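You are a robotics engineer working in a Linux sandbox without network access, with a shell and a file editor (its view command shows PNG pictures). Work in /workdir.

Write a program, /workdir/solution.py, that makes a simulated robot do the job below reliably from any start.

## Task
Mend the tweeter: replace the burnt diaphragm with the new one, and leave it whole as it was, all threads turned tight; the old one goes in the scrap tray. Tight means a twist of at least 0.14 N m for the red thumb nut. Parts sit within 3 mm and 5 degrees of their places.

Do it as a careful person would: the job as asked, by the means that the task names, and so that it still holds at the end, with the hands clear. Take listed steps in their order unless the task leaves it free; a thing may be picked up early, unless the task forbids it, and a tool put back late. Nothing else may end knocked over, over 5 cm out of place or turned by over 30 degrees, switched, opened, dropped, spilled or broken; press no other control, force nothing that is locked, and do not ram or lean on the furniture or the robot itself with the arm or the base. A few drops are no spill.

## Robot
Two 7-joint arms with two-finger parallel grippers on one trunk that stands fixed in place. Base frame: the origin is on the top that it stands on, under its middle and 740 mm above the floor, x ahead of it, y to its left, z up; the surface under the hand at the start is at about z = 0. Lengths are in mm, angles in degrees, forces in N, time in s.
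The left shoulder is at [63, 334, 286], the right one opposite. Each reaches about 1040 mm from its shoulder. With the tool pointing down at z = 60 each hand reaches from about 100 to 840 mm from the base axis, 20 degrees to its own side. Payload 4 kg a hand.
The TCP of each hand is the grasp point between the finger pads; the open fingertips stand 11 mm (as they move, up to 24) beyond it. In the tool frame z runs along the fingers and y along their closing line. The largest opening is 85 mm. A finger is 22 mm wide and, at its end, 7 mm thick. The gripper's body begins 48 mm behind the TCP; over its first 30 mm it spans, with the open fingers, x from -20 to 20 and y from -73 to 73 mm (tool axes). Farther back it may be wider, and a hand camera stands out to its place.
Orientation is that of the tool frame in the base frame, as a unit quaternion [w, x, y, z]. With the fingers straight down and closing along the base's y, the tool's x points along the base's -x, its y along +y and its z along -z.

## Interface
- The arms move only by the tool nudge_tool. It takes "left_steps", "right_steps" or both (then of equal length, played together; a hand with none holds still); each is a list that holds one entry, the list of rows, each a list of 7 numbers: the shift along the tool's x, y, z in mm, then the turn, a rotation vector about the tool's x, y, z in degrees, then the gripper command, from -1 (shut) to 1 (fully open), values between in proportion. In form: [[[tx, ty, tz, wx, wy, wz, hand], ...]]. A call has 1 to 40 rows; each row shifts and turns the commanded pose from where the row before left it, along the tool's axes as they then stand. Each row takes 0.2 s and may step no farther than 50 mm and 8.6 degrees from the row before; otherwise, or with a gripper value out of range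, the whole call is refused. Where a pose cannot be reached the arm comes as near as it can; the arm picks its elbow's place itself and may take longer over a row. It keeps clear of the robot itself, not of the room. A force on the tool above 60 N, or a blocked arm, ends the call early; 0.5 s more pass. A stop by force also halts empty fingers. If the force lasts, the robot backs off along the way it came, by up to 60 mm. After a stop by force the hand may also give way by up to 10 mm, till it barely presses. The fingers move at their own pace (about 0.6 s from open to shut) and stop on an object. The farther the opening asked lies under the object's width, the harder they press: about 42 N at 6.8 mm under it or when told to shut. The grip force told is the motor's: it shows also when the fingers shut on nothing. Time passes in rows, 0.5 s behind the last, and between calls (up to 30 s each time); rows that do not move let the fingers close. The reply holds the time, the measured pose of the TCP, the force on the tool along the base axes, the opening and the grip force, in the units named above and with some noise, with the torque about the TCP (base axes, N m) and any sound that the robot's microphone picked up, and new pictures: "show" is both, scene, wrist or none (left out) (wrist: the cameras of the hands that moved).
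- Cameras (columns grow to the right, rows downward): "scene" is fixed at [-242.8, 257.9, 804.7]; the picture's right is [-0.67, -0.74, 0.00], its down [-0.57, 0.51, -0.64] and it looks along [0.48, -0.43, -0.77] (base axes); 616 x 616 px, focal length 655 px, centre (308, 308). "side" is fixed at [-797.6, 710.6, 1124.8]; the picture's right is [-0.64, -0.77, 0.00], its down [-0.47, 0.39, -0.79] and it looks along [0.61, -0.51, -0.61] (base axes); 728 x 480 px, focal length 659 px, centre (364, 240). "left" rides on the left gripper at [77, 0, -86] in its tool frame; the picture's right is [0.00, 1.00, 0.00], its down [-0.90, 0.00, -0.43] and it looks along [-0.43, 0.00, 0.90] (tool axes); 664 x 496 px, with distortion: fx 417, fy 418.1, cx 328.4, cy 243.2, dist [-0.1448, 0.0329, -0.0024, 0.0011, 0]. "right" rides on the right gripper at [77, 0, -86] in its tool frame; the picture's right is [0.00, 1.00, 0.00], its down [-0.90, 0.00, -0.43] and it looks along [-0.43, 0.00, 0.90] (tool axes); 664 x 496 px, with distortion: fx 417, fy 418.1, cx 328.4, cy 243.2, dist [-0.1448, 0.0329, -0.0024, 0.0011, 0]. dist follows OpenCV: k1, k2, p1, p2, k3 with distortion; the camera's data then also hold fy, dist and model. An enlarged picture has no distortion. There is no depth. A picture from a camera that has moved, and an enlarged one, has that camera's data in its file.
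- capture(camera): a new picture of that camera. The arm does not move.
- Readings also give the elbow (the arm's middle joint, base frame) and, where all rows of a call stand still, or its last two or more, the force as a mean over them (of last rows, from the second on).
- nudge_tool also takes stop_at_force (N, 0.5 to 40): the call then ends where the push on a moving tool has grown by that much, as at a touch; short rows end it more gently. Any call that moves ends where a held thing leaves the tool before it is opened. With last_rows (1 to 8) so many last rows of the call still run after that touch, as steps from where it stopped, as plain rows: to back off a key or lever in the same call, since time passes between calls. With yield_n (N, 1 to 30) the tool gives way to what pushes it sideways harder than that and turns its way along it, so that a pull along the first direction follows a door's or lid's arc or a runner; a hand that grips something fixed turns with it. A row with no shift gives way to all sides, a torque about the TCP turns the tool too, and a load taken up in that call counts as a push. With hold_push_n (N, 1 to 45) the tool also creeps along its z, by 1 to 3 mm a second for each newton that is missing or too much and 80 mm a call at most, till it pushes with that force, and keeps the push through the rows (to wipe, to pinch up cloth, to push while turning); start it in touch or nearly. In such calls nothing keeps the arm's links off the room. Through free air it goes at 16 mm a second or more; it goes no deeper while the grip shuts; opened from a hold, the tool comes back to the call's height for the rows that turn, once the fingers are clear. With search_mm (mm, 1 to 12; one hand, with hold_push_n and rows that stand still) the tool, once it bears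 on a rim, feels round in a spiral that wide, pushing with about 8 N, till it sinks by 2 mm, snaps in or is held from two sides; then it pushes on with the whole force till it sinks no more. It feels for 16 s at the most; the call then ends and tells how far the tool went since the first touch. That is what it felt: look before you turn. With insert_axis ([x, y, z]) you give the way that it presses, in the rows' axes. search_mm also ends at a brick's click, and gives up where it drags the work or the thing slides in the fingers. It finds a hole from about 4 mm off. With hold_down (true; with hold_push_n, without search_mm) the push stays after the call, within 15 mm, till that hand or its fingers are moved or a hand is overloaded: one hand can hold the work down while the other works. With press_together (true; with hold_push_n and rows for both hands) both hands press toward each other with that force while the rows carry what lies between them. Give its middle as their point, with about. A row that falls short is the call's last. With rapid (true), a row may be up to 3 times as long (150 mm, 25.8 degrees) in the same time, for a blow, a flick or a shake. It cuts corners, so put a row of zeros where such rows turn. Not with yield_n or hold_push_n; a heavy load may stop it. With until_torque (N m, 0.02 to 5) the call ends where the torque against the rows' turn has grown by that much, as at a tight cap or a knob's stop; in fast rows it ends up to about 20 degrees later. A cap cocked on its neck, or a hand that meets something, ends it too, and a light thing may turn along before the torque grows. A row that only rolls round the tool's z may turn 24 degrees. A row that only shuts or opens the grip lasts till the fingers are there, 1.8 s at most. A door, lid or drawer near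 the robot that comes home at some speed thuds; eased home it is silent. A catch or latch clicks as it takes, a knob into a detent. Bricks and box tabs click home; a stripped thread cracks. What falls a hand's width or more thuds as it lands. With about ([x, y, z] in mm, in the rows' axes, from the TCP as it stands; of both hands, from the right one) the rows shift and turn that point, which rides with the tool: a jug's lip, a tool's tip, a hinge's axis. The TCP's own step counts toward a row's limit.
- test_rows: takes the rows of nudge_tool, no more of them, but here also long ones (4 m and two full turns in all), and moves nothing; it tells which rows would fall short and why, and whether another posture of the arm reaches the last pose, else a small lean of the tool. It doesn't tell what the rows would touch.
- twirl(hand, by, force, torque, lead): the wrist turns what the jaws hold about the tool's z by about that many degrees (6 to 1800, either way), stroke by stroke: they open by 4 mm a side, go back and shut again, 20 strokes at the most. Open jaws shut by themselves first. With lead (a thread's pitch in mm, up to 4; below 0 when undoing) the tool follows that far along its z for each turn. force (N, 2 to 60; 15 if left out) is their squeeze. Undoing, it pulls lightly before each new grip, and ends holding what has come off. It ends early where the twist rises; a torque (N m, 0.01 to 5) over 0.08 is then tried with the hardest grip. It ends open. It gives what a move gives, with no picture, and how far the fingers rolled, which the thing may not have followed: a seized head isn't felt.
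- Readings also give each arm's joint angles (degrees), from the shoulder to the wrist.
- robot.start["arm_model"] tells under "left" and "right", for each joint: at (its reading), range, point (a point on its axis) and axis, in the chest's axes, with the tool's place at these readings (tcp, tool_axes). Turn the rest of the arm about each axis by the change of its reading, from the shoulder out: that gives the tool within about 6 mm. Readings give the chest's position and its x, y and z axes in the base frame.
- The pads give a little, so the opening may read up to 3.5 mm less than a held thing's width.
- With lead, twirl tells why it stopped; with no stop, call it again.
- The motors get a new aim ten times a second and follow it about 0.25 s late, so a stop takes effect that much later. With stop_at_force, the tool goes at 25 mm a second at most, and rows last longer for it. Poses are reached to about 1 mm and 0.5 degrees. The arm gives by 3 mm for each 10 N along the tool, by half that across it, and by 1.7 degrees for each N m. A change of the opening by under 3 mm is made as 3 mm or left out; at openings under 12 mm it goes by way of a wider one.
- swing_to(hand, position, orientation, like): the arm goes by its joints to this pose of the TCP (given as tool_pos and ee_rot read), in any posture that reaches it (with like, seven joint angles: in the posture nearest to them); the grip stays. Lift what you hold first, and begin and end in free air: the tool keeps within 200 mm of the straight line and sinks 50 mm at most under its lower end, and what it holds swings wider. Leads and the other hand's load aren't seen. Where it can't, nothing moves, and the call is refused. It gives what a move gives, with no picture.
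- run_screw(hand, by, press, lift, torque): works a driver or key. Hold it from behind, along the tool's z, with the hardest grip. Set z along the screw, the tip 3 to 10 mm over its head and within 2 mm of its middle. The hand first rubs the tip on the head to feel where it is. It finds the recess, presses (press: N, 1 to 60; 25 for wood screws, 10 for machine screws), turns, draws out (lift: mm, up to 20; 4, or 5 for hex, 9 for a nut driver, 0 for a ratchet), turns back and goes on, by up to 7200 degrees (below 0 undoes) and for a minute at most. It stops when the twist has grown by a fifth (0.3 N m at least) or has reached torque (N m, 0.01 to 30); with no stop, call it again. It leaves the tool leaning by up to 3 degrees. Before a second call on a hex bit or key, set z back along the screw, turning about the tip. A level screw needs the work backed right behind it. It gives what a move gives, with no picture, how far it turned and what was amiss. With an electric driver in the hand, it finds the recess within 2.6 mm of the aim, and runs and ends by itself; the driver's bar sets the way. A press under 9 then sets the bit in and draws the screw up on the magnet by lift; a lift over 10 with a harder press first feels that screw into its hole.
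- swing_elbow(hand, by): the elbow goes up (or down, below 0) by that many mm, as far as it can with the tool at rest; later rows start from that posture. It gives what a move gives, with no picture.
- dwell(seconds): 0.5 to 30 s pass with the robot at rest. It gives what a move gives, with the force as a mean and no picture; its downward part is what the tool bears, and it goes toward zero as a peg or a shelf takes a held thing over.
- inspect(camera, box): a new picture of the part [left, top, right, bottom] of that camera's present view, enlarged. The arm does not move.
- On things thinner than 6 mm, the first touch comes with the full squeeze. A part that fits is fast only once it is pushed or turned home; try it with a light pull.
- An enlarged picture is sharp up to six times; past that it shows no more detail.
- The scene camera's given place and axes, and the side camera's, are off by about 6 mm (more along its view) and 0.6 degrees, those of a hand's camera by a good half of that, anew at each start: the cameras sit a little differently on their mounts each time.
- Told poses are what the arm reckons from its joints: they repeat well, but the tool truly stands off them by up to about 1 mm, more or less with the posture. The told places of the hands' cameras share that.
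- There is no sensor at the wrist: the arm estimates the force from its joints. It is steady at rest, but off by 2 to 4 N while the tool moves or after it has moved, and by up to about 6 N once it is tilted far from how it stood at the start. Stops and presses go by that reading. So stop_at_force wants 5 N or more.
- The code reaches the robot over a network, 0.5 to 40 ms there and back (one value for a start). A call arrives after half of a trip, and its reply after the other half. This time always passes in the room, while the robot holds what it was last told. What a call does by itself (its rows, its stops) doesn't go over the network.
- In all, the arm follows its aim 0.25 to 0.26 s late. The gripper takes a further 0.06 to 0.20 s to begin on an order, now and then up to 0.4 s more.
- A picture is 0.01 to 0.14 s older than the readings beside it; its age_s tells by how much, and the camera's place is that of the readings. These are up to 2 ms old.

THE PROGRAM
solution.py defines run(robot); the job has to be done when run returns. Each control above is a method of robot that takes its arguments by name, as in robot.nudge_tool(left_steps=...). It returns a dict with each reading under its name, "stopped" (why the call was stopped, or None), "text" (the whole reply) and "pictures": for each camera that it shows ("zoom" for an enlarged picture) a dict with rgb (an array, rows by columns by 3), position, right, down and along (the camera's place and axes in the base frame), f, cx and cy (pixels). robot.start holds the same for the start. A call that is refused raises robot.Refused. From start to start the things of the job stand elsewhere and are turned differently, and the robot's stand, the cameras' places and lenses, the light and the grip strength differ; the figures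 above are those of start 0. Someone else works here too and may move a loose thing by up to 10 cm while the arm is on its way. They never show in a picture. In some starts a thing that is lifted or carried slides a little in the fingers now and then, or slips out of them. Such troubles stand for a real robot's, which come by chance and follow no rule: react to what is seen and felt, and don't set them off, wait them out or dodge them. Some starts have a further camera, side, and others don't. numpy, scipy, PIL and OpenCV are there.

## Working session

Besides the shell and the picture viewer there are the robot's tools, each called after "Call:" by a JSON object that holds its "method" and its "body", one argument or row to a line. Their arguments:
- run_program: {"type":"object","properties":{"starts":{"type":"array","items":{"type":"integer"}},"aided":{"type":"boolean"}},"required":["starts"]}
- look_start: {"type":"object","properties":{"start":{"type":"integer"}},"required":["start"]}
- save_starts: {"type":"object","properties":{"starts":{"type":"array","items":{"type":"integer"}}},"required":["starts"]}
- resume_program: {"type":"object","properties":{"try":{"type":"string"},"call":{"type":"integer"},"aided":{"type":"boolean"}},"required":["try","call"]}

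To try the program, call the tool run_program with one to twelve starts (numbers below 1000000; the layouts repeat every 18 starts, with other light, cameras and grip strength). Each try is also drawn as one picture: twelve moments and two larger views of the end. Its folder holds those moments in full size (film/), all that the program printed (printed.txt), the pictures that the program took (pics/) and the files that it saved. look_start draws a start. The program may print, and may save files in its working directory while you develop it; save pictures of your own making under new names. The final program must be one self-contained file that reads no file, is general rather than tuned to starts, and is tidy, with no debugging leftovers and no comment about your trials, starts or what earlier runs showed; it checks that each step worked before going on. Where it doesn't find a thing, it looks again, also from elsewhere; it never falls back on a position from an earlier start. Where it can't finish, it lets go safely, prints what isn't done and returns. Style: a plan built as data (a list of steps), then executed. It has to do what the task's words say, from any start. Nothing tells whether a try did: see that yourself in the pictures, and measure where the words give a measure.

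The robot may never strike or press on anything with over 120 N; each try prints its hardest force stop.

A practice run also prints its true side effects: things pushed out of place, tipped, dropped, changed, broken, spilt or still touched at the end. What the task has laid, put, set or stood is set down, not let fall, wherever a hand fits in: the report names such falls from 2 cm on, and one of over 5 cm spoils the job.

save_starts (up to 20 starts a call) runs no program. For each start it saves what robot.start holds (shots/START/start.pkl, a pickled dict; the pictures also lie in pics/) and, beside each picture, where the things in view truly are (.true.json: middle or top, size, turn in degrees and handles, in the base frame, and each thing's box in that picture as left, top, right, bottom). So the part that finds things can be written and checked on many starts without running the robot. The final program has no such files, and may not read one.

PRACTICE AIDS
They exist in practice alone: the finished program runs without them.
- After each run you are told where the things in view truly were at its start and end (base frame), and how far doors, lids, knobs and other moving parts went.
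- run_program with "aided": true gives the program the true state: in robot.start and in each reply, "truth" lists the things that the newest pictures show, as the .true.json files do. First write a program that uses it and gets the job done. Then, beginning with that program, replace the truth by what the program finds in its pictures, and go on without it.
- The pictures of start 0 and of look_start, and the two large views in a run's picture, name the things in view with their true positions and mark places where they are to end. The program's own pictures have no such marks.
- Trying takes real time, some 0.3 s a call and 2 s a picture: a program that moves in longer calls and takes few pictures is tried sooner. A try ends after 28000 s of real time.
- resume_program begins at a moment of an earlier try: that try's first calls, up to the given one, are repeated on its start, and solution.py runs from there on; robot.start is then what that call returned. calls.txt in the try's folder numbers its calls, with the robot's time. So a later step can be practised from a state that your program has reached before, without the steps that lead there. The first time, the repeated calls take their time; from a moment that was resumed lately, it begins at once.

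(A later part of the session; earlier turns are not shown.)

```bash
cd /workdir; ls; wc -l src/*; cat src/a_geom.py src/b_shapes.py
```

```text
__pycache__
bak
pics
runs
shots
solution.py
src
start0
w
   94 src/a_geom.py
  115 src/b_shapes.py
  250 src/c_view.py
  108 src/d_find.py
  224 src/e_arm.py
   99 src/f_bench.py
  464 src/g_job.py
  253 src/h_steps.py
   85 src/z_dev.py
 1692 total
"""Mend the tweeter: swap its burnt diaphragm for the new one and screw it together again.

Lengths are in mm, angles in degrees. A pose is a 4 x 4 matrix in the base frame; a part's own frame has
its origin in the middle of its underside and z along its axis.
"""
import itertools
import math
from collections import Counter, namedtuple
from dataclasses import dataclass

import cv2
import numpy as np
from scipy.optimize import least_squares
from scipy.spatial.transform import Rotation


class Trouble(Exception):
    """A step did not work out."""


# ---------------------------------------------------------------- geometry

UP = np.array([0.0, 0.0, 1.0])


def turn(vector):
    return Rotation.from_rotvec(np.asarray(vector, float), degrees=True).as_matrix()


def pose(position=(0, 0, 0), axes=np.eye(3)):
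    matrix = np.eye(4)
    matrix[:3, :3], matrix[:3, 3] = axes, position
    return matrix


def upright(x, y, z=0.0, yaw=0.0):
    return pose((x, y, z), turn(UP * yaw))


def shifted(matrix, by):
    return pose(matrix[:3, 3] + by, matrix[:3, :3])


def inverse(matrix):
    return pose(-matrix[:3, :3].T @ matrix[:3, 3], matrix[:3, :3].T)


def apply(matrix, points):
    return np.asarray(points, float) @ matrix[:3, :3].T + matrix[:3, 3]


def unit(vector):
    return vector / (np.linalg.norm(vector, axis=-1, keepdims=True) + 1e-12)


def wrap(angle, period=360.0):
    return (angle + period / 2) % period - period / 2


def bearing(vector):
    return math.degrees(math.atan2(vector[1], vector[0]))


def heading(angle):
    return np.array([math.cos(math.radians(angle)), math.sin(math.radians(angle)), 0.0])


def between(a, b):
    """The angle between two vectors."""
    return math.degrees(math.atan2(np.linalg.norm(np.cross(a, b)), a @ b))


def apart(a, b):
    """The horizontal distance between two poses."""
    return float(np.linalg.norm(a[:2, 3] - b[:2, 3]))


def tilt_vector(axis):
    """The shortest turn that takes the vertical to the given axis."""
    hinge = np.cross(UP, axis)
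    angle = math.degrees(math.atan2(np.linalg.norm(hinge), axis[2]))
    return angle * (unit(hinge) if np.linalg.norm(hinge) > 1e-9 else heading(0))


def tilt(matrix):
    return float(np.linalg.norm(tilt_vector(matrix[:3, 2])))


def yaw_of(matrix):
    return bearing(turn(-tilt_vector(matrix[:3, 2])) @ matrix[:3, 0])


def levelled(matrix, z):
    return upright(*matrix[:2, 3], z, yaw_of(matrix))


# ---------------------------------------------------------------- the parts

STUD_RADIUS = 49.0
STUD_TIP = 86.0
PLATE = 56.0


class Shape:
    """A solid made of columns; each is its x offset and its layers (bottom, top, inner radius, outer radius)."""

    def __init__(self, colour, *columns):
        self.colour, self.columns = colour, columns
        self.layers = np.array([(x, *layer) for x, layers in columns for layer in layers], float)
        self.height = self.layers[:, 2].max()
        self.radius = (abs(self.layers[:, 0]) + self.layers[:, 4]).max()
        self.round = not self.layers[:, 0].any()
        corners = Counter((x, z, r) for x, z0, z1, r0, r1 in self.layers for z in (z0, z1) for r in (r0, r1) if r)
        points, tangents = [], []
        for x, z, r in (corner for corner, count in corners.items() if count % 2):
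            angles = np.linspace(0, 2 * np.pi, int(np.clip(4 * r, 24, 100)), endpoint=False)
            points.append(np.c_[x + r * np.cos(angles), r * np.sin(angles), np.full_like(angles, z)])
            tangents.append(np.c_[-np.sin(angles), np.cos(angles), np.zeros_like(angles)])
        self.rims, self.rim_tangents = np.vstack(points), np.vstack(tangents)

    def columns_at(self, x, z):
        return [(x + dx, [(z + z0, z + z1, *radii) for z0, z1, *radii in layers]) for dx, layers in self.columns]

    def hides(self, points, eye):
        """Which of the points lie behind this solid as seen from the eye; all in its own frame."""
        rays = eye - points
        rays[abs(rays[:, 2]) < 1e-6, 2] = 1e-6
        hidden = np.zeros(len(points), bool)
        for x, z0, z1, inner, outer in self.layers:
            ends = np.sort((np.array([[z0 + 0.05], [z1 - 0.05]]) - points[:, 2]) / rays[:, 2], axis=0).clip(0, 1)
            start, way = points[:, :2] - (x, 0), rays[:, :2]
            nearest = np.clip(-(start * way).sum(1) / ((way * way).sum(1) + 1e-9), *ends)
            radii = [np.linalg.norm(start + way * at[:, None], axis=1) for at in (nearest, *ends)]
            hidden |= (ends[1] > ends[0]) & (radii[0] < outer - 0.05) & (np.maximum(*radii[1:]) > inner + 0.05)
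        return hidden

    def outline(self, eye):
        """Points on the edges that show from the eye, and the edges' directions there."""
        points, tangents = [self.rims], [self.rim_tangents]
        for x, z0, z1, _, outer in self.layers:
            sight = eye[:2] - (x, 0)
            if np.linalg.norm(sight) > outer:
                spread = math.degrees(math.acos(outer / np.linalg.norm(sight)))
                heights = np.arange(z0 + 0.75, z1, 1.5)[:, None] * UP
                for side in (-spread, spread):
                    points.append((x, 0, 0) + outer * heading(bearing(sight) + side) + heights)
                    tangents.append(np.tile(UP, (len(heights), 1)))
        points, tangents = np.vstack(points), np.vstack(tangents)
        shown = ~self.hides(points, eye)
        return points[shown], tangents[shown]


EAR = [(0, 22, 3.5, 10.5)]
STUD = [(PLATE, STUD_TIP - 2, 0, 3), (STUD_TIP - 2, STUD_TIP, 0, 1.9)]
STUDS = [(STUD_RADIUS, STUD), (-STUD_RADIUS, STUD)]
FRAME = [(0, 7, 21, 22), (7, 13.3, 0, 25), (13.3, 17, 21, 25)]

NUT = Shape("red", (0, [(0, 3, 3.3, 7), (3, 13, 3.3, 10.7)]))
RING = Shape("yellow", (0, [(0, 5, 25.5, 29), (5, 11, 18, 29)]))
NEW_DIAPHRAGM = Shape("blue or copper", (0, FRAME + [(13.3, 13.6, 0, 19.1)]))
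OLD_DIAPHRAGM = Shape("dark", (0, FRAME))
COVER = Shape("grey", (0, [(0, 21, 0, 40), (21, 37, 0, 12.6)]), (STUD_RADIUS, EAR), (-STUD_RADIUS, EAR))
MAGNET = Shape("any", (0, [(8, 50, 0, 61), (50, 55.5, 24.5, 60)]), *STUDS)
POLE = Shape("any", (0, [(50, 55.5, 24.5, 60)]), (0, [(50, 55.6, 0, 20.6)]))

DIAPHRAGM_SEAT, RING_SEAT, COVER_SEAT, NUT_SEAT = 49.0, 61.0, 56.0, 78.0
NUT_PAIR = Shape("red", *NUT.columns_at(STUD_RADIUS, NUT_SEAT), *NUT.columns_at(-STUD_RADIUS, NUT_SEAT))


@dataclass(eq=False)
class Part:
    name: str
    shape: Shape
    width: float  # across the jaws
    grip_height: float  # of the fingertips over its underside
    seat: tuple  # x and z in the tweeter's frame
    mate: Shape  # what it goes onto, in the tweeter's frame
    engagement: float  # how far it must rise from its seat to be free
    match: float  # the least share of its edges that a picture of it shows
    seated: bool = True
    lost: bool = False  # its pose is only a hint of where to look
    doubted: bool = False  # it has been missed in its seat once
    pose: np.ndarray = None

    @property
    def heights(self):
        return apply(self.pose, self.shape.rims)[:, 2]

    @property
    def middle(self):
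        return apply(self.pose, UP * self.shape.height / 2)


def make_nut(name, x):
    mate = Shape("any", (x, [(COVER_SEAT, NUT_SEAT, *EAR[0][2:])]), (x, STUD))
    return Part(name, NUT, 22, 4, (x, NUT_SEAT), mate, 8, 0.6)


def make_parts():
    in_place = Shape("blue", *NEW_DIAPHRAGM.columns_at(0, DIAPHRAGM_SEAT))
    top_plate = Shape("any", (0, [(50, 55.5, 0, 60)]), *STUDS)
    return {part.name: part for part in (
        make_nut("first nut", STUD_RADIUS),
        make_nut("second nut", -STUD_RADIUS),
        Part("cover", COVER, 26, 27, (0, COVER_SEAT), top_plate, 30, 0.42),
        Part("clamp ring", RING, 58, 2.2, (0, RING_SEAT), in_place, 7, 0.6),
        Part("burnt diaphragm", OLD_DIAPHRAGM, 50, 9.7, (0, DIAPHRAGM_SEAT), POLE, 11, 0.4),
        Part("new diaphragm", NEW_DIAPHRAGM, 50, 9.7, (0, DIAPHRAGM_SEAT), POLE, 11, 0.55, False, True),
    )}
```

```bash
cd /workdir; cat src/c_view.py src/d_find.py
```

```text
# ---------------------------------------------------------------- pictures

class View:
    """A picture with its camera; fix corrects the camera's told place and axes, gains its colours."""

    def __init__(self, picture, fix=np.zeros(6), gains=np.ones(3)):
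        self.picture = picture
        told = Rotation.from_matrix(np.array([picture[k] for k in ("right", "down", "along")], float).T).as_matrix()
        self.eye = np.asarray(picture["position"], float) + told @ fix[:3]
        self.axes = told @ turn(fix[3:])
        self.rgb = np.asarray(picture["rgb"], np.float32) / 255 * gains.astype(np.float32)
        self.size = np.array(self.rgb.shape[1::-1])
        self.cache = {}

    def project(self, points):
        picture = self.picture
        local = (np.asarray(points, float) - self.eye) @ self.axes
        depth = np.maximum(local[..., 2], 1e-3)
        x, y = np.clip(local[..., 0] / depth, -1.5, 1.5), np.clip(local[..., 1] / depth, -1.5, 1.5)
        if picture.get("dist") is not None:
            k1, k2, p1, p2, k3 = picture["dist"]
            r2 = x * x + y * y
            radial = 1 + r2 * (k1 + r2 * (k2 + r2 * k3))
            x, y = (x * radial + 2 * p1 * x * y + p2 * (r2 + 2 * x * x),
                    y * radial + 2 * p2 * x * y + p1 * (r2 + 2 * y * y))
        fy = picture.get("fy") or picture["f"]
        return np.stack([picture["cx"] + picture["f"] * x, picture["cy"] + fy * y], -1) - 0.5

    def inside(self, pixels, margin=0):
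        return ((pixels >= margin) & (pixels <= self.size - 1 - margin)).all(-1)

    def scale(self, point):
        """Pixels for each mm at that point."""
        return self.picture["f"] / max((point - self.eye) @ self.axes[:, 2], 1.0)

    def mask(self, colour):
        if " or " in colour:
            return np.maximum(*map(self.mask, colour.split(" or ")))
        if colour not in self.cache:
            hue, saturation, value = cv2.split(cv2.cvtColor(cv2.GaussianBlur(self.rgb, (0, 0), 0.7), cv2.COLOR_RGB2HSV))
            middle, spread, palest, fullest, darkest, brightest = COLOURS[colour]
            self.cache[colour] = ((abs(wrap(hue - middle)) <= spread) & (saturation >= palest) & (saturation <= fullest)
                                  & (value >= darkest) & (value <= brightest)).astype(np.float32)
        return self.cache[colour]

    def gradients(self):
        """The picture's slopes along its columns and rows, in Lab colours."""
        if "gradients" not in self.cache:
            lab = cv2.GaussianBlur(cv2.cvtColor(self.rgb.clip(0, 1), cv2.COLOR_RGB2Lab), (0, 0), 1.0)
            self.cache["gradients"] = [cv2.Scharr(lab, -1, *order, scale=1 / 32) for order in ((1, 0), (0, 1))]
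        return self.cache["gradients"]

    def edge_strength(self, pixels, normals, colour):
        """How strong an edge runs through each pixel, across its normal and next to the given colour."""
        if ("near", colour) not in self.cache:
            self.cache["near", colour] = cv2.GaussianBlur(cv2.dilate(self.mask(colour), np.ones((7, 7))), (0, 0), 1.0)
        by_column, by_row = (sample(slope, pixels) for slope in self.gradients())
        across = np.linalg.norm(by_column * normals[..., :1] + by_row * normals[..., 1:], axis=-1)
        along = np.linalg.norm(by_row * normals[..., :1] - by_column * normals[..., 1:], axis=-1)
        return np.maximum(across - along, 0) * sample(self.cache["near", colour], pixels)


# Hue and its spread, least and most saturation, least and most brightness, with the table's colour made WOOD.
WOOD = np.array([0.76, 0.655, 0.53])
COLOURS = {
    "any": (0, 180, 0, 1, 0, 99),
    "table": (32, 9, 0.21, 0.5, 0.42, 99),
    "red": (1, 13, 0.32, 1, 0.12, 99),
    "yellow": (46, 8, 0.45, 1, 0.25, 99),
    "blue": (216, 18, 0.28, 1, 0.1, 99),
    "copper": (21, 7, 0.62, 1, 0.25, 99),
    "slate": (200, 40, 0.03, 0.28, 0.3, 99),
    "grey": (0, 180, 0, 0.15, 0.25, 99),
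    "dark": (0, 180, 0, 0.6, 0, 0.36),
}


def sample(image, pixels):
    pixels = np.asarray(pixels, np.float32)
    return cv2.remap(image, pixels[..., 0], pixels[..., 1], cv2.INTER_LINEAR, borderValue=0)


# ---------------------------------------------------------------- fitting a shape to its edges

EDGE = 1.2
WIDE_REACHES = (2.5, 1.8, 1.2, 0.8, 0.5)


def shown_edges(shape, place, view, others):
    """The shape's edge points that the view shows past the other (shape, pose) pairs, with their normals."""
    points, tangents = shape.outline(apply(inverse(place), view.eye))
    world = apply(place, points)
    pixels = view.project(world)
    shown = view.inside(pixels, 3)
    for other, other_place in others:
        back = inverse(other_place)
        shown &= ~other.hides(apply(back, world), apply(back, view.eye))
    along = unit(view.project(apply(place, points + 0.1 * tangents)) - pixels)
    return points[shown], np.c_[-along[:, 1], along[:, 0]][shown]


def sweep(shape, place, views, shifts, yaws=(0,), others=()):
    """The pose, among the given shifts and turns about the part's axis, whose edges match the pictures best."""
    best, best_score = place, -1.0
    for yaw in sorted(yaws, key=abs):
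        trial = place @ upright(0, 0, 0, yaw)
        scores = np.zeros(len(shifts))
        for view in views:
            points, normals = shown_edges(shape, trial, view, others)
            if len(points) >= 10:
                pixels = view.project(apply(trial, points)[None] + shifts[:, None])
                strength = view.edge_strength(pixels, normals[None], shape.colour)
                scores += (strength / (strength + 2 * EDGE)).mean(1)
        if scores.max() > best_score + 1e-3:
            best, best_score = shifted(trial, shifts[scores.argmax()]), scores.max()
    return best


def grid(reach, step, u=(1, 0, 0), v=(0, 1, 0)):
    a, b = (k.reshape(-1, 1) for k in np.meshgrid(*[np.arange(-reach, reach + step / 2, step)] * 2))
    return (a * u + b * v)[np.hypot(a, b)[:, 0] <= reach + step / 2]


def layered(shifts, direction, depths):
    return np.vstack([shifts + depth * direction for depth in depths])


def refine(shape, place, views, slack, frame=np.eye(3), others=(), reaches=(1.6, 1.0, 0.6, 0.4)):
    """Pull the shape onto the nearest edges. slack tells how far it may shift along and turn about the frame's axes.

    Returns the pose and the share of its edges that were found where it puts them.
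    """
    slack = np.maximum(slack, 1e-3)
    middle = apply(place, UP * shape.height / 2)

    def moved(change):
        spin = turn(frame @ change[3:])
        return pose(middle + frame @ change[:3] + spin @ (place[:3, 3] - middle), spin @ place[:3, :3])

    change, found = np.zeros(6), []
    for reach in reaches:
        rows, misses, weights, found = [], [], [], []
        for view in views:
            points, normals = shown_edges(shape, moved(change), view, others)
            if len(points) < 10:
                continue
            scale = view.scale(middle)
            pixels = view.project(apply(moved(change), points))
            offsets = np.linspace(-1, 1, 25) * max(1.5 * reach * scale, 2.0)
            strength = view.edge_strength(pixels[:, None] + offsets[:, None] * normals[:, None], normals[:, None],
                                          shape.colour)
            before, here, after = strength[:, :-2], strength[:, 1:-1], strength[:, 2:]
            peaks = np.where((here >= before) & (here > after), here / (here + 2 * EDGE), 0)
            index = np.arange(len(points)), (peaks * np.exp(-(offsets[1:-1] / offsets[-1]) ** 2)).argmax(1)
            bend = np.minimum(before[index] - 2 * here[index] + after[index], -1e-6)
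            offset = offsets[1:-1][index[1]] + (offsets[1] - offsets[0]) * (before[index] - after[index]) / (2 * bend)
            clear = (peaks[index] > 0) & (here[index] > EDGE / 2)
            rows.append(np.array([((view.project(apply(moved(change + step), points)) - pixels) * normals).sum(1)
                                  for step in 0.1 * np.eye(6)]).T / (0.1 * scale))
            misses.append(np.where(clear, offset / scale, 0))
            weights.append(clear * peaks[index])
            found.append(clear & (abs(offset) < max(0.45 * scale, 1.0)))
        if not rows:
            return place, 0.0
        rows, misses, weights = np.vstack(rows), np.concatenate(misses), np.concatenate(weights)
        step = np.zeros(6)
        for _ in range(6):
            robust = weights / (1 + ((misses - rows @ step) / (0.5 * reach)) ** 2) ** 2
            step = np.linalg.solve(rows.T @ (rows * robust[:, None]) + np.diag(slack ** -2.0),
                                   rows.T @ (robust * misses) - change / slack ** 2)
        change = change + step
    return moved(change), float(np.concatenate(found).mean())


def blob_middle(shape, near, views, twins):
    """Where near that point the views agree on a patch of the shape's colour and size, away from its twins."""
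    points = layered(grid(24, 2) + (*near[:2], 0), UP, np.arange(4, 105, 2))
    scores = np.ones(len(points))
    for twin in twins:
        scores *= np.linalg.norm(points - twin, axis=1) > 1.5 * shape.radius
    for view in views:
        size = shape.layers[shape.layers[:, 0] == 0, 4].max() * view.scale(near) / 4
        small = cv2.resize(view.mask(shape.colour), None, fx=0.25, fy=0.25, interpolation=cv2.INTER_AREA)
        disc = cv2.getStructuringElement(cv2.MORPH_ELLIPSE, (2 * int(0.9 * size) + 1,) * 2)
        filled = cv2.morphologyEx(small, cv2.MORPH_CLOSE, disc, borderValue=0)
        patch = cv2.GaussianBlur(filled, (0, 0), 0.7 * size) - cv2.GaussianBlur(filled, (0, 0), 1.4 * size)
        scores *= np.maximum(sample(patch, (view.project(points)[:, None] - 1.5) / 4)[:, 0], 0)
    return points[scores.argmax()]


def fit_lying(shape, near, seat, views, others):
    """The pose of a part near that point, however it lies: in its seat, upright, leaning, on its side or upside down."""
    centre, body = UP * shape.height / 2, Shape(shape.colour, shape.columns[0])
    twins = [apply(place, centre) for other, place in others if other is shape]
    blob, flat = blob_middle(shape, near, views, twins), np.array([*near[:2], 4 + shape.height / 2])
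    guesses = [(flat, 0, 1), (flat, 180, 1), (blob, 0, 1), (blob, 15, 6), (blob, 32, 8), (blob, 60, 10), (blob, 90, 12),
               (blob, 148, 8), (blob, 165, 6), (blob, 180, 1)]
    if np.linalg.norm(near[:2] - seat[:2, 3]) < shape.radius + 10:
        guesses.append((apply(seat, centre), 0, 1))
    step = max(1.5, body.radius / 20)
    shifts = layered(grid(6 * step, step), UP, np.arange(-5, 6) * step)
    best, best_match, best_merit = seat, 0.0, -math.inf
    for middle, slant, count in guesses:
        for direction in np.arange(count) * 360 / count:
            axes = turn(heading(direction) * slant)
            place = sweep(body, pose(middle - axes @ centre, axes), views, shifts, others=others)
            place, match = refine(body, place, views, (4, 4, 4, 12, 12, 0), axes, others, WIDE_REACHES)
            if not shape.round and match > 0.25:
                place = sweep(shape, place, views, np.zeros((1, 3)), range(-90, 90, 3), others)
                place, match = refine(shape, place, views, (4, 4, 4, 8, 8, 8), axes, others, WIDE_REACHES)
            shown, whole = (sum(len(shown_edges(shape, place, view, solids)[0]) for view in views) for solids in (others, ()))
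            merit = shown * (match - 0.3 - 0.003 * min(tilt(place), 15))
            if merit > best_merit and shown > 0.35 * whole and all(
                    np.linalg.norm(apply(place, centre) - twin) > shape.height for twin in twins):
                best, best_match, best_merit = place, match, merit
    return best, best_match


def fit_held(shape, place, view, frame):
    """The pose of a part between the fingers of a tool with these axes; it may have slid along them or swung."""
    spin, yaws = (0, (0,)) if shape.round else (3, range(-9, 10, 3))
    along, across, centre = frame[:, 0], frame[:, 1], UP * shape.height / 2
    slid = sweep(shape, place, [view], layered(np.arange(-9, 9.1, 0.5)[:, None] * along, across, (-1, 0, 1)), yaws)
    fits = [(*refine(shape, start, [view], (3, 1, 0.1, 0.1, 0.1, spin), frame), doubt)
            for start, doubt in ((place, 0.0), (slid, 0.02))]
    shifts = layered(grid(9, 0.9, along, frame[:, 2]), across, (-1.2, 0, 1.2))
    for pitch in range(-24, 25, 8):
        axes = turn(across * pitch) @ place[:3, :3]
        start = sweep(shape, pose(apply(place, centre) - axes @ centre, axes), [view], shifts, yaws)
        fits.append((*refine(shape, start, [view], (4, 2, 4, 5, 6, spin), frame, reaches=WIDE_REACHES), 0.08))
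    return max(fits, key=lambda fit: fit[1] - fit[2])[:2]


def calibrate(sightings):
    """The fix of a hand camera that makes its sightings (view, pose) of the nut pair agree, and the tweeter's pose."""
    nuts = np.array([(side * STUD_RADIUS, 0, NUT_SEAT + NUT.height) for side in (1, -1)])
    seen = [(apply(place, nuts) - view.eye) @ view.axes for view, place in sightings]
    told = [View(view.picture) for view, _ in sightings]

    def misses(guess):
        fix, world = guess[:6], apply(upright(guess[6], guess[7], 0, guess[8]), nuts)
        errors = [(((world - view.eye) @ view.axes - fix[:3]) @ turn(fix[3:]) - local) / (0.3, 0.3, 0.7)
                  for view, local in zip(told, seen)]
        return np.concatenate([np.ravel(errors), fix / (3, 3, 5, 0.35, 0.35, 0.35)])

    last = sightings[-1][1]
    result = least_squares(misses, [0] * 6 + [*last[:2, 3], yaw_of(last)])
    return result.x[:6], upright(*result.x[6:8], 0, result.x[8]), float(abs(result.fun[:-6]).max())


# ---------------------------------------------------------------- spotting things by their colours

CELL = 3.0
CELLS = np.stack(np.meshgrid(np.arange(-120, 1000, CELL), np.arange(-800, 800, CELL), indexing="ij"), -1)
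TRAY_SIZE = np.array([150.0, 120.0, 30.0])


def cell_of(point):
    index = np.rint((np.asarray(point)[..., :2] - CELLS[0, 0]) / CELL).astype(int).clip(0, np.array(CELLS.shape[:2]) - 1)
    return index[..., 0], index[..., 1]


def within(point, radius):
    return np.linalg.norm(CELLS - point[:2], axis=-1) <= radius


def from_above(view, colour, z):
    """Where the view shows that colour, mapped onto the level z."""
    if ("level", z) not in view.cache:
        view.cache["level", z] = view.project(np.dstack([CELLS, np.full(CELLS.shape[:2], z)])).astype(np.float32)
    return sample(view.mask(colour), view.cache["level", z])


def white_balance(picture):
    """The gains that give the table top, the commonest warm colour ahead of the robot, the colour WOOD."""
    view = View(picture)
    ahead = CELLS[(abs(CELLS[..., 0] - 350) < 300) & (abs(CELLS[..., 1]) < 400)]
    pixels = view.project(np.c_[ahead, np.zeros(len(ahead))])
    columns, rows = np.rint(pixels[view.inside(pixels)]).astype(int).T
    colours = view.rgb[rows, columns]
    red, green, blue = colours.T
    warm = colours[(red > 0.3) & (green < red) & (blue < green) & (blue < 0.82 * red) & (green > 0.66 * red)]
    if len(warm) < 300:
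        return np.ones(3)
    return WOOD / np.median(warm[warm[:, 0] >= np.percentile(warm[:, 0], 30)], axis=0)


def share(image, kernel):
    kernel = np.asarray(kernel, np.float32)
    return cv2.filter2D(image, -1, kernel / kernel.sum(), borderType=cv2.BORDER_CONSTANT)


def offsets_to(reach):
    steps = np.arange(-math.ceil(reach / CELL), math.ceil(reach / CELL) + 1) * CELL
    return np.stack(np.meshgrid(steps, steps, indexing="ij"), -1)


def band(inner, outer, middle=(0, 0)):
    radii = np.linalg.norm(offsets_to(outer + np.linalg.norm(middle)) - middle, axis=-1)
    return (radii >= inner) & (radii <= outer)


def box(size, yaw):
    local = offsets_to(np.hypot(*size[:2]) / 2 + 25) @ turn(UP * yaw)[:2, :2]
    return (abs(local) - size[:2] / 2).max(-1)


def best_places(scores, z, yaws=(0,), count=3, least=0.0):
    """The (score, pose) pairs at the highest peaks of a stack of maps, one map for each yaw."""
    scores = np.reshape(scores, (len(yaws), *CELLS.shape[:2]))
    top, found = scores.max(0), []
    while len(found) < count and top.max() > least:
        index = np.unravel_index(top.argmax(), top.shape)
        found.append((float(top[index]), upright(*CELLS[index], z, yaws[scores[:, index[0], index[1]].argmax()])))
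        top[within(CELLS[index], 20)] = 0
    return found


def surroundings(view, radius):
    """How much of the ground round each place is table, board, tray or metal rather than printed paper."""
    ground = np.maximum(from_above(view, "table", 0), from_above(view, "slate", 0))
    return share(ground, band(radius + 10, radius + 45))


def spot_tweeter(view):
    red = share(from_above(view, "red", 88), band(0, 7))
    body = share(from_above(view, "grey", 78), band(0, 33)) * surroundings(view, 61)
    yaws = np.arange(0, 180, 6)
    scores = []
    for yaw in yaws:
        dx, dy = np.rint(heading(yaw)[:2] * STUD_RADIUS / CELL).astype(int)
        scores.append(body * np.minimum(np.roll(red, (dx, dy), (0, 1)), np.roll(red, (-dx, -dy), (0, 1))))
    return best_places(scores, 0, yaws, least=0.1)


def spot_tray(view):
    evidence = from_above(view, "red", 28) - from_above(view, "table", 28)
    yaws = np.arange(0, 180, 4)
    edges = [box(TRAY_SIZE, yaw) for yaw in yaws]
    scores = [share(evidence, edge <= 0) - 0.5 * share(evidence, (edge > 0) & (edge < 20)) for edge in edges]
    return best_places(scores, 0, yaws, count=1, least=0.55)


def spot_magnet(view):
    table = from_above(view, "table", 50)
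    scores = (1 - share(table, band(0, 55))) * share(np.maximum(table, from_above(view, "slate", 50)), band(66, 85))
    return best_places(scores * (1 - share(from_above(view, "red", 50), band(0, 55))), 0, least=0.35)


def spot_part(view, shape, z):
    """Where a part of that shape may lie, either way up, with its underside at z."""
    outer = shape.layers[shape.layers[:, 0] == 0, 4].max()
    inner = {RING: 21, NEW_DIAPHRAGM: 20}.get(shape, 0)
    colour = from_above(view, shape.colour, z + min(0.85 * shape.height, 22))
    scores = share(cv2.dilate(colour, np.ones((2, 2))), band(inner, outer)) - share(colour, band(outer + 8, outer + 17))
    return best_places(scores * (0.6 + 0.4 * surroundings(view, outer)), z, least=0.25)
```

```bash
cd /workdir; cat src/e_arm.py src/f_bench.py
```

```text
# ---------------------------------------------------------------- the arms

UPPER_ARM, FOREARM, WRIST = 420.8, 314.4, 309.5
WIDEST = 85.0
DOWN = np.diag([1.0, -1.0, -1.0])


class OutOfReach(Trouble):
    """The arm has no way to get there."""


def tool_axes(azimuth, lean=0.0, up=UP):
    """Fingers against up, the camera on the side of the azimuth; a lean above 0 raises the camera."""
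    return turn(tilt_vector(up)) @ turn(UP * azimuth) @ DOWN @ turn((0, lean, 0))


def azimuth_of(tool):
    return yaw_of(tool @ pose(axes=DOWN))


def rolled(tool, angle):
    return tool @ pose(axes=turn(UP * angle))


def fingertip(opening):
    """How far the fingertips stand beyond the TCP."""
    return math.sqrt(57.5 ** 2 - (opening / 2 - 5.5) ** 2) - 33


def hand_points(opening):
    """Points on the outside of the hand, in the tool's frame."""
    half, tip = opening / 2, fingertip(opening)
    finger = [(half, tip), (half + 7, tip), (half + 14, tip - 14), (half + 24, tip - 36), (min(half + 38, 73), -48)]
    points = [(x, side * y, z) for y, z in finger for x in (-11, 0, 11) for side in (-1, 1)]
    points += [(x, y, -48) for x in (-20, 20) for y in (-30, 0, 30)]
    points += [(x, y, z) for x in (55, 78, 100) for y in (-22, 0, 22) for z in (-70, -115)]
    points += [(85, y, z) for y in (-45, 0, 45) for z in (-150, -200)]
    points += [radius * heading(angle) + UP * z for angle in range(0, 360, 45)
               for radius, z in ((40, -80), (46, -130), (48, -190), (48, -250), (55, -310))]
    return np.array(points, float)


class Arm:
    """One arm with its hand and camera. Rows count from the commanded pose, so that is kept as aim."""

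    def __init__(self, robot, side):
        self.robot, self.side = robot, side
        self.sign = 1 if side == "right" else -1
        joints = np.array(robot.start["arm_model"][side]["point"][:2]) + robot.start["chest position"]
        self.shoulder = np.array([*joints[0, :2], joints[1, 2]])
        self.held = self.grip = None
        self.note(robot.start)
        self.aim, self.opening = self.pose, min(self.gap, WIDEST)
        self.lens = robot.start["pictures"].get(side) or robot.capture(camera=side)["pictures"][side]
        camera = View(self.lens)
        self.mount = inverse(self.pose) @ pose(camera.eye, camera.axes)
        self.fix, self.gains, self.calibrated = np.zeros(6), None, False

    def note(self, reply):
        w, x, y, z = reply[f"{self.side}_ee_rot"]
        self.pose = pose(reply[f"{self.side}_tool_pos"], Rotation.from_quat([x, y, z, w]).as_matrix())
        self.gap = reply[f"{self.side}_finger_gap"]
        if self.held:
            self.held.pose = self.pose @ self.grip
        return reply

    def call(self, control, **arguments):
        try:
            return getattr(self.robot, control)(**arguments)
        except self.robot.Refused as refusal:
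            raise Trouble(f"{control} was refused: {refusal}") from None

    def rows(self, goals, step=30.0, swing_step=None):
        rows, here = [], self.aim
        for goal in goals:
            way = goal[:3, 3] - here[:3, 3]
            swing = Rotation.from_matrix(here[:3, :3].T @ goal[:3, :3]).as_rotvec(degrees=True)
            spin = swing_step or (23.9 if np.linalg.norm(way) + np.linalg.norm(swing[:2]) < 1e-5 else 8.0)
            count = math.ceil(max(np.linalg.norm(way) / step, np.linalg.norm(swing) / spin, 1))
            for k in range(count):
                shift = (here[:3, :3] @ turn(swing * k / count)).T @ way / count
                rows.append(np.round([*shift, *swing / count, 2 * self.opening / WIDEST - 1], 4).tolist())
            here = goal
        return rows

    def move(self, *goals, step=30.0, touch=None):
        """Go through the poses. With touch, stop at that force, and tell whether it came."""
        rows = self.rows(goals, step)
        options = {"stop_at_force": touch} if touch else {}
        for first in range(0, len(rows), 40):
            start = self.aim
            reply = self.note(self.call("nudge_tool", **{f"{self.side}_steps": [rows[first:first + 40]]}, **options))
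            for row in rows[first:first + 40]:
                self.aim = self.aim @ pose(row[:3], turn(row[3:6]))
            stopped = reply["stopped"] or ""
            touched = "row's line" in stopped
            short = "out of reach" in reply["text"]
            if touched:
                way = unit(self.aim[:3, 3] - start[:3, 3])
                self.aim = pose(start[:3, 3] + way * (way @ (self.pose[:3, 3] - start[:3, 3])), self.aim[:3, :3])
            elif stopped or short:
                self.aim = self.pose
            if self.held and self.gap < self.held.width - 4:
                part, self.held = self.held, None
                part.lost = True
                raise Trouble(f"the {part.name} slipped out of the fingers")
            if touched:
                return True
            if stopped or short:
                raise Trouble(f"the {self.side} arm did not get there: {stopped or 'out of reach'}")
        return False

    def reaches(self, *goals):
        """Whether the arm can go through the poses without meeting a limit or the robot itself."""
        goals = goals[::-1][::math.ceil(len(goals) / 38)][::-1]
        rows = self.rows(goals, step=1000, swing_step=180)
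        return "fall short" not in self.call("test_rows", **{f"{self.side}_steps": [rows]})["text"]

    def steer(self, goal, **options):
        """Move by as much as the measured pose lies off the goal, which takes out the joints' friction."""
        return self.move(pose(self.aim[:3, 3] + goal[:3, 3] - self.pose[:3, 3], goal[:3, :3]), **options)

    def rise(self, by, **options):
        return self.move(shifted(self.aim, UP * by), **options)

    def roll(self, angle, rise=0.0):
        """Turn about the tool's z, clockwise as seen from above, and rise half way."""
        middle = rolled(self.aim, angle / 2)
        lifted = [shifted(middle, UP * rise)] if rise else []
        self.move(middle, *lifted, shifted(rolled(middle, angle / 2), UP * rise))

    def free_roll(self, tool, direction):
        """How far the tool can roll that way from this pose without the arm meeting a limit or the robot."""
        return next((angle for angle in (160, 135, 110, 85, 60, 35)
                     if self.reaches(tool, rolled(tool, direction * angle))), 0)

    def set_jaws(self, opening):
        self.opening = float(np.clip(opening, 0, WIDEST))
        self.move(self.aim)

    def swing_to(self, tool):
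        """Go by the joints, into the posture with the elbow up."""
        out = apply(tool, -UP * WRIST) - self.shoulder
        span = np.linalg.norm(out)
        elbow = 180 - math.degrees(math.acos((UPPER_ARM ** 2 + FOREARM ** 2 - span ** 2) / (2 * UPPER_ARM * FOREARM)))
        shoulder = math.degrees(math.acos(out[2] / span)
                                - math.acos((UPPER_ARM ** 2 + span ** 2 - FOREARM ** 2) / (2 * UPPER_ARM * span)))
        like = [self.sign * bearing(out), shoulder, 0, elbow, 0, 180 - shoulder - elbow, self.sign * self.twist(tool)]
        x, y, z, w = Rotation.from_matrix(tool[:3, :3]).as_quat()
        reply = self.note(self.call("swing_to", hand=self.side, position=tool[:3, 3].tolist(),
                                    orientation=[float(q) for q in (w, x, y, z)], like=[float(q) for q in like]))
        self.aim = self.pose if reply["stopped"] else tool

    def twirl(self, **arguments):
        reply = self.note(self.call("twirl", hand=self.side, **arguments))
        self.aim, self.opening = self.pose, self.gap
        return reply

    def outward(self, point):
        """The azimuth from the shoulder to that point; with the camera there, the wrist is in mid range."""
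        return bearing(point - self.shoulder)

    def twist(self, tool):
        return wrap(azimuth_of(tool) - self.outward(tool[:3, 3]))

    def strain(self, tool):
        """By how much the pose lies outside the arm's easy reach."""
        out = apply(tool, -UP * WRIST) - self.shoulder
        span = np.linalg.norm(out)
        return max(0.0, 262 - span, span - 708, 200 - np.linalg.norm(out[:2]))

    def path(self, goal, bow):
        """Poses on the way to the goal, which bows forward by that much; the wrist keeps off its limits."""
        start = self.aim
        way = goal[:3, 3] - start[:3, 3]
        twists = self.twist(start), self.twist(goal)
        slants = tilt_vector(-start[:3, 2]), tilt_vector(-goal[:3, 2])
        swing = abs(twists[1] - twists[0]) + np.linalg.norm(slants[1] - slants[0])
        poses = []
        for done in np.linspace(0, 1, 1 + math.ceil(max((np.linalg.norm(way) + 3 * bow) / 22, swing / 6.5, 1))):
            point = start[:3, 3] + done * way + heading(0) * bow * math.sin(math.pi * done)
            azimuth = self.outward(point) + twists[0] + done * (twists[1] - twists[0])
            poses.append(pose(point, turn(slants[0] + done * (slants[1] - slants[0])) @ tool_axes(azimuth)))
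        return poses

    def held_lean(self):
        """The lean of the tool at which the held part stands upright."""
        return math.degrees(math.atan2(self.grip[0, 2], -self.grip[2, 2]))

    def level_axes(self, azimuth):
        """The tool's axes at which the held part stands upright."""
        return turn(-tilt_vector(tool_axes(azimuth) @ self.grip[:3, 2])) @ tool_axes(azimuth)

    def carrying(self, point, axes):
        """The tool's pose with these axes at which the held part's middle is over the point, its lowest edge as high."""
        carried, shape = pose(axes=axes) @ self.grip, self.held.shape
        middle, lowest = apply(carried, UP * shape.height / 2), apply(carried, shape.rims)[:, 2].min()
        return pose(point - (*middle[:2], lowest), axes)

    def body(self):
        """Points on the hand and on what it holds, in the tool's frame."""
        points = hand_points(self.gap)
        return np.vstack([points, apply(self.grip, self.held.shape.rims[::12])]) if self.held else points

    def camera(self, tool):
        """The camera's view at that pose of the tool, for projecting."""
        right, down, along, position = (tool @ self.mount)[:3].T
        return View({**self.lens, "position": position, "right": right, "down": down, "along": along}, self.fix)

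    def look(self):
        picture = self.call("capture", camera=self.side)["pictures"][self.side]
        if self.gains is None:
            self.gains = white_balance(picture)
        return View(picture, self.fix, self.gains)

    def zoom(self, point, radius):
        camera = self.camera(self.pose)
        half = np.minimum(max(radius * camera.scale(point), 42) * np.array([4 / 3, 1]), camera.size / 2 - 2)
        middle = np.clip(camera.project(point), half, camera.size - half)
        corners = [int(k) for k in (*(middle - half), *(middle + half))]
        picture = self.call("inspect", camera=self.side, box=corners)["pictures"]["zoom"]
        return View(picture, self.fix, np.ones(3) if self.gains is None else self.gains)


# ---------------------------------------------------------------- the bench

TALLEST = 270.0


def distance_in(mask):
    """How far each cell lies inside the mask."""
    return cv2.distanceTransform(mask.astype(np.uint8), cv2.DIST_L2, 5).clip(0, 1000) * CELL


def grown(heights, by):
    return cv2.dilate(heights, band(0, by).astype(np.uint8))


class Bench:
    """What is known of the table top and of the things on it. Ground not seen as bare counts as tall."""

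    def __init__(self, shoulders):
        self.parts = make_parts()
        self.tweeter = self.tray = None
        self.tweeter_lost = False
        self.bare = np.zeros(CELLS.shape[:2], bool)
        self.low = np.zeros(CELLS.shape[:2], bool)
        self.robot = np.zeros(CELLS.shape[:2], np.float32)
        for middle, radius, height in [((0, 0), 80, 125), ((0, 0), 40, 900)] + [(s, 65, 900) for s in shoulders]:
            self.robot[within(middle, radius)] = height

    def add(self, view):
        near = within(view.eye, 450)
        self.bare |= near & (from_above(view, "table", 0) > 0.5)
        self.low |= near & (from_above(view, "slate", 8) > 0.5)

    def seat_of(self, part):
        return self.tweeter @ upright(part.seat[0], 0, part.seat[1])

    def put_tweeter(self, place):
        """Note where the tweeter stands, and with it all that sits on it."""
        old, self.tweeter, self.tweeter_lost = self.tweeter, levelled(place, 0), False
        for part in self.parts.values():
            if part.seated:
                part.pose = self.seat_of(part) if old is None else self.tweeter @ inverse(old) @ part.pose

    def assembly(self):
        seated = [part for part in self.parts.values() if part.seated]
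        return Shape("any", *MAGNET.columns, *(c for part in seated for c in part.shape.columns_at(*part.seat)))

    def solids(self, but=()):
        """The (shape, pose) pairs of the magnet and of the parts whose place is known."""
        parts = [(p.shape, p.pose) for p in self.parts.values() if p.pose is not None and not p.lost and p not in but]
        return parts + ([] if self.tweeter is None else [(MAGNET, self.tweeter)])

    def tray_edge(self):
        """How far each cell lies outside the tray."""
        local = (CELLS - self.tray[:2, 3]) @ self.tray[:2, :2]
        return (abs(local) - TRAY_SIZE[:2] / 2).max(-1)

    def heights(self, but=()):
        for shape, place in self.solids():
            self.low |= within(place[:2, 3], shape.radius + (35 if shape is MAGNET else 15))
        if self.tray is not None:
            self.low |= self.tray_edge() < 15
        unknown = distance_in(~(self.bare | self.low))
        heights = np.clip(3 * (unknown - 6), 0, TALLEST)
        if self.tray is not None:
            edge = self.tray_edge()
            heights[edge < 0] = np.where(edge[edge < 0] > -6, TRAY_SIZE[2], 4)
        for shape, place in self.solids(but):
            slope = math.sin(math.radians(tilt(place)))
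            for x, z0, z1, _, outer in shape.layers:
                ends = apply(place, [(x, 0, z0), (x, 0, z1)])
                spot = within(ends.mean(0), outer + slope * (z1 - z0) / 2)
                heights[spot] = np.maximum(heights[spot], ends[:, 2].max() + slope * outer)
        if self.tweeter_lost:
            heights = np.maximum(heights, 95 * within(self.tweeter[:2, 3], MAGNET.radius + 100))
        return heights

    def crowding(self, but=()):
        """A function that tells how badly some points run into, or come close to, what stands on the table."""
        tight = np.maximum(self.heights(but), self.robot)
        loose = [grown(tight, by) for by in (5, 14)]

        def crowding(points):
            cells, total = cell_of(points), 0.0
            for heights, weight in zip([tight] + loose, (8.0, 2.0, 0.6)):
                depths = np.clip(heights[cells] + 0.5 - points[:, 2], 0, 30)
                total += weight * (depths.max() + 0.05 * depths.sum())
            return total
        return crowding

    def free_spots(self, room, but=()):
        """Bare spots with that much room round them, the handiest first."""
        clear = cv2.morphologyEx(self.bare.astype(np.uint8), cv2.MORPH_CLOSE, np.ones((3, 3))) > 0
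        space = distance_in(clear & (self.heights(but) + grown(self.robot, 90) == 0))
        margin = np.minimum(distance_in(self.bare | self.low), 110)
        cost = np.linalg.norm(CELLS - self.tweeter[:2, 3], axis=-1) - 0.8 * margin + 6 * np.maximum(room + 12 - space, 0)
        fits = (space >= room)[::3, ::3]
        return CELLS[::3, ::3][fits][np.argsort(cost[::3, ::3][fits])]
```

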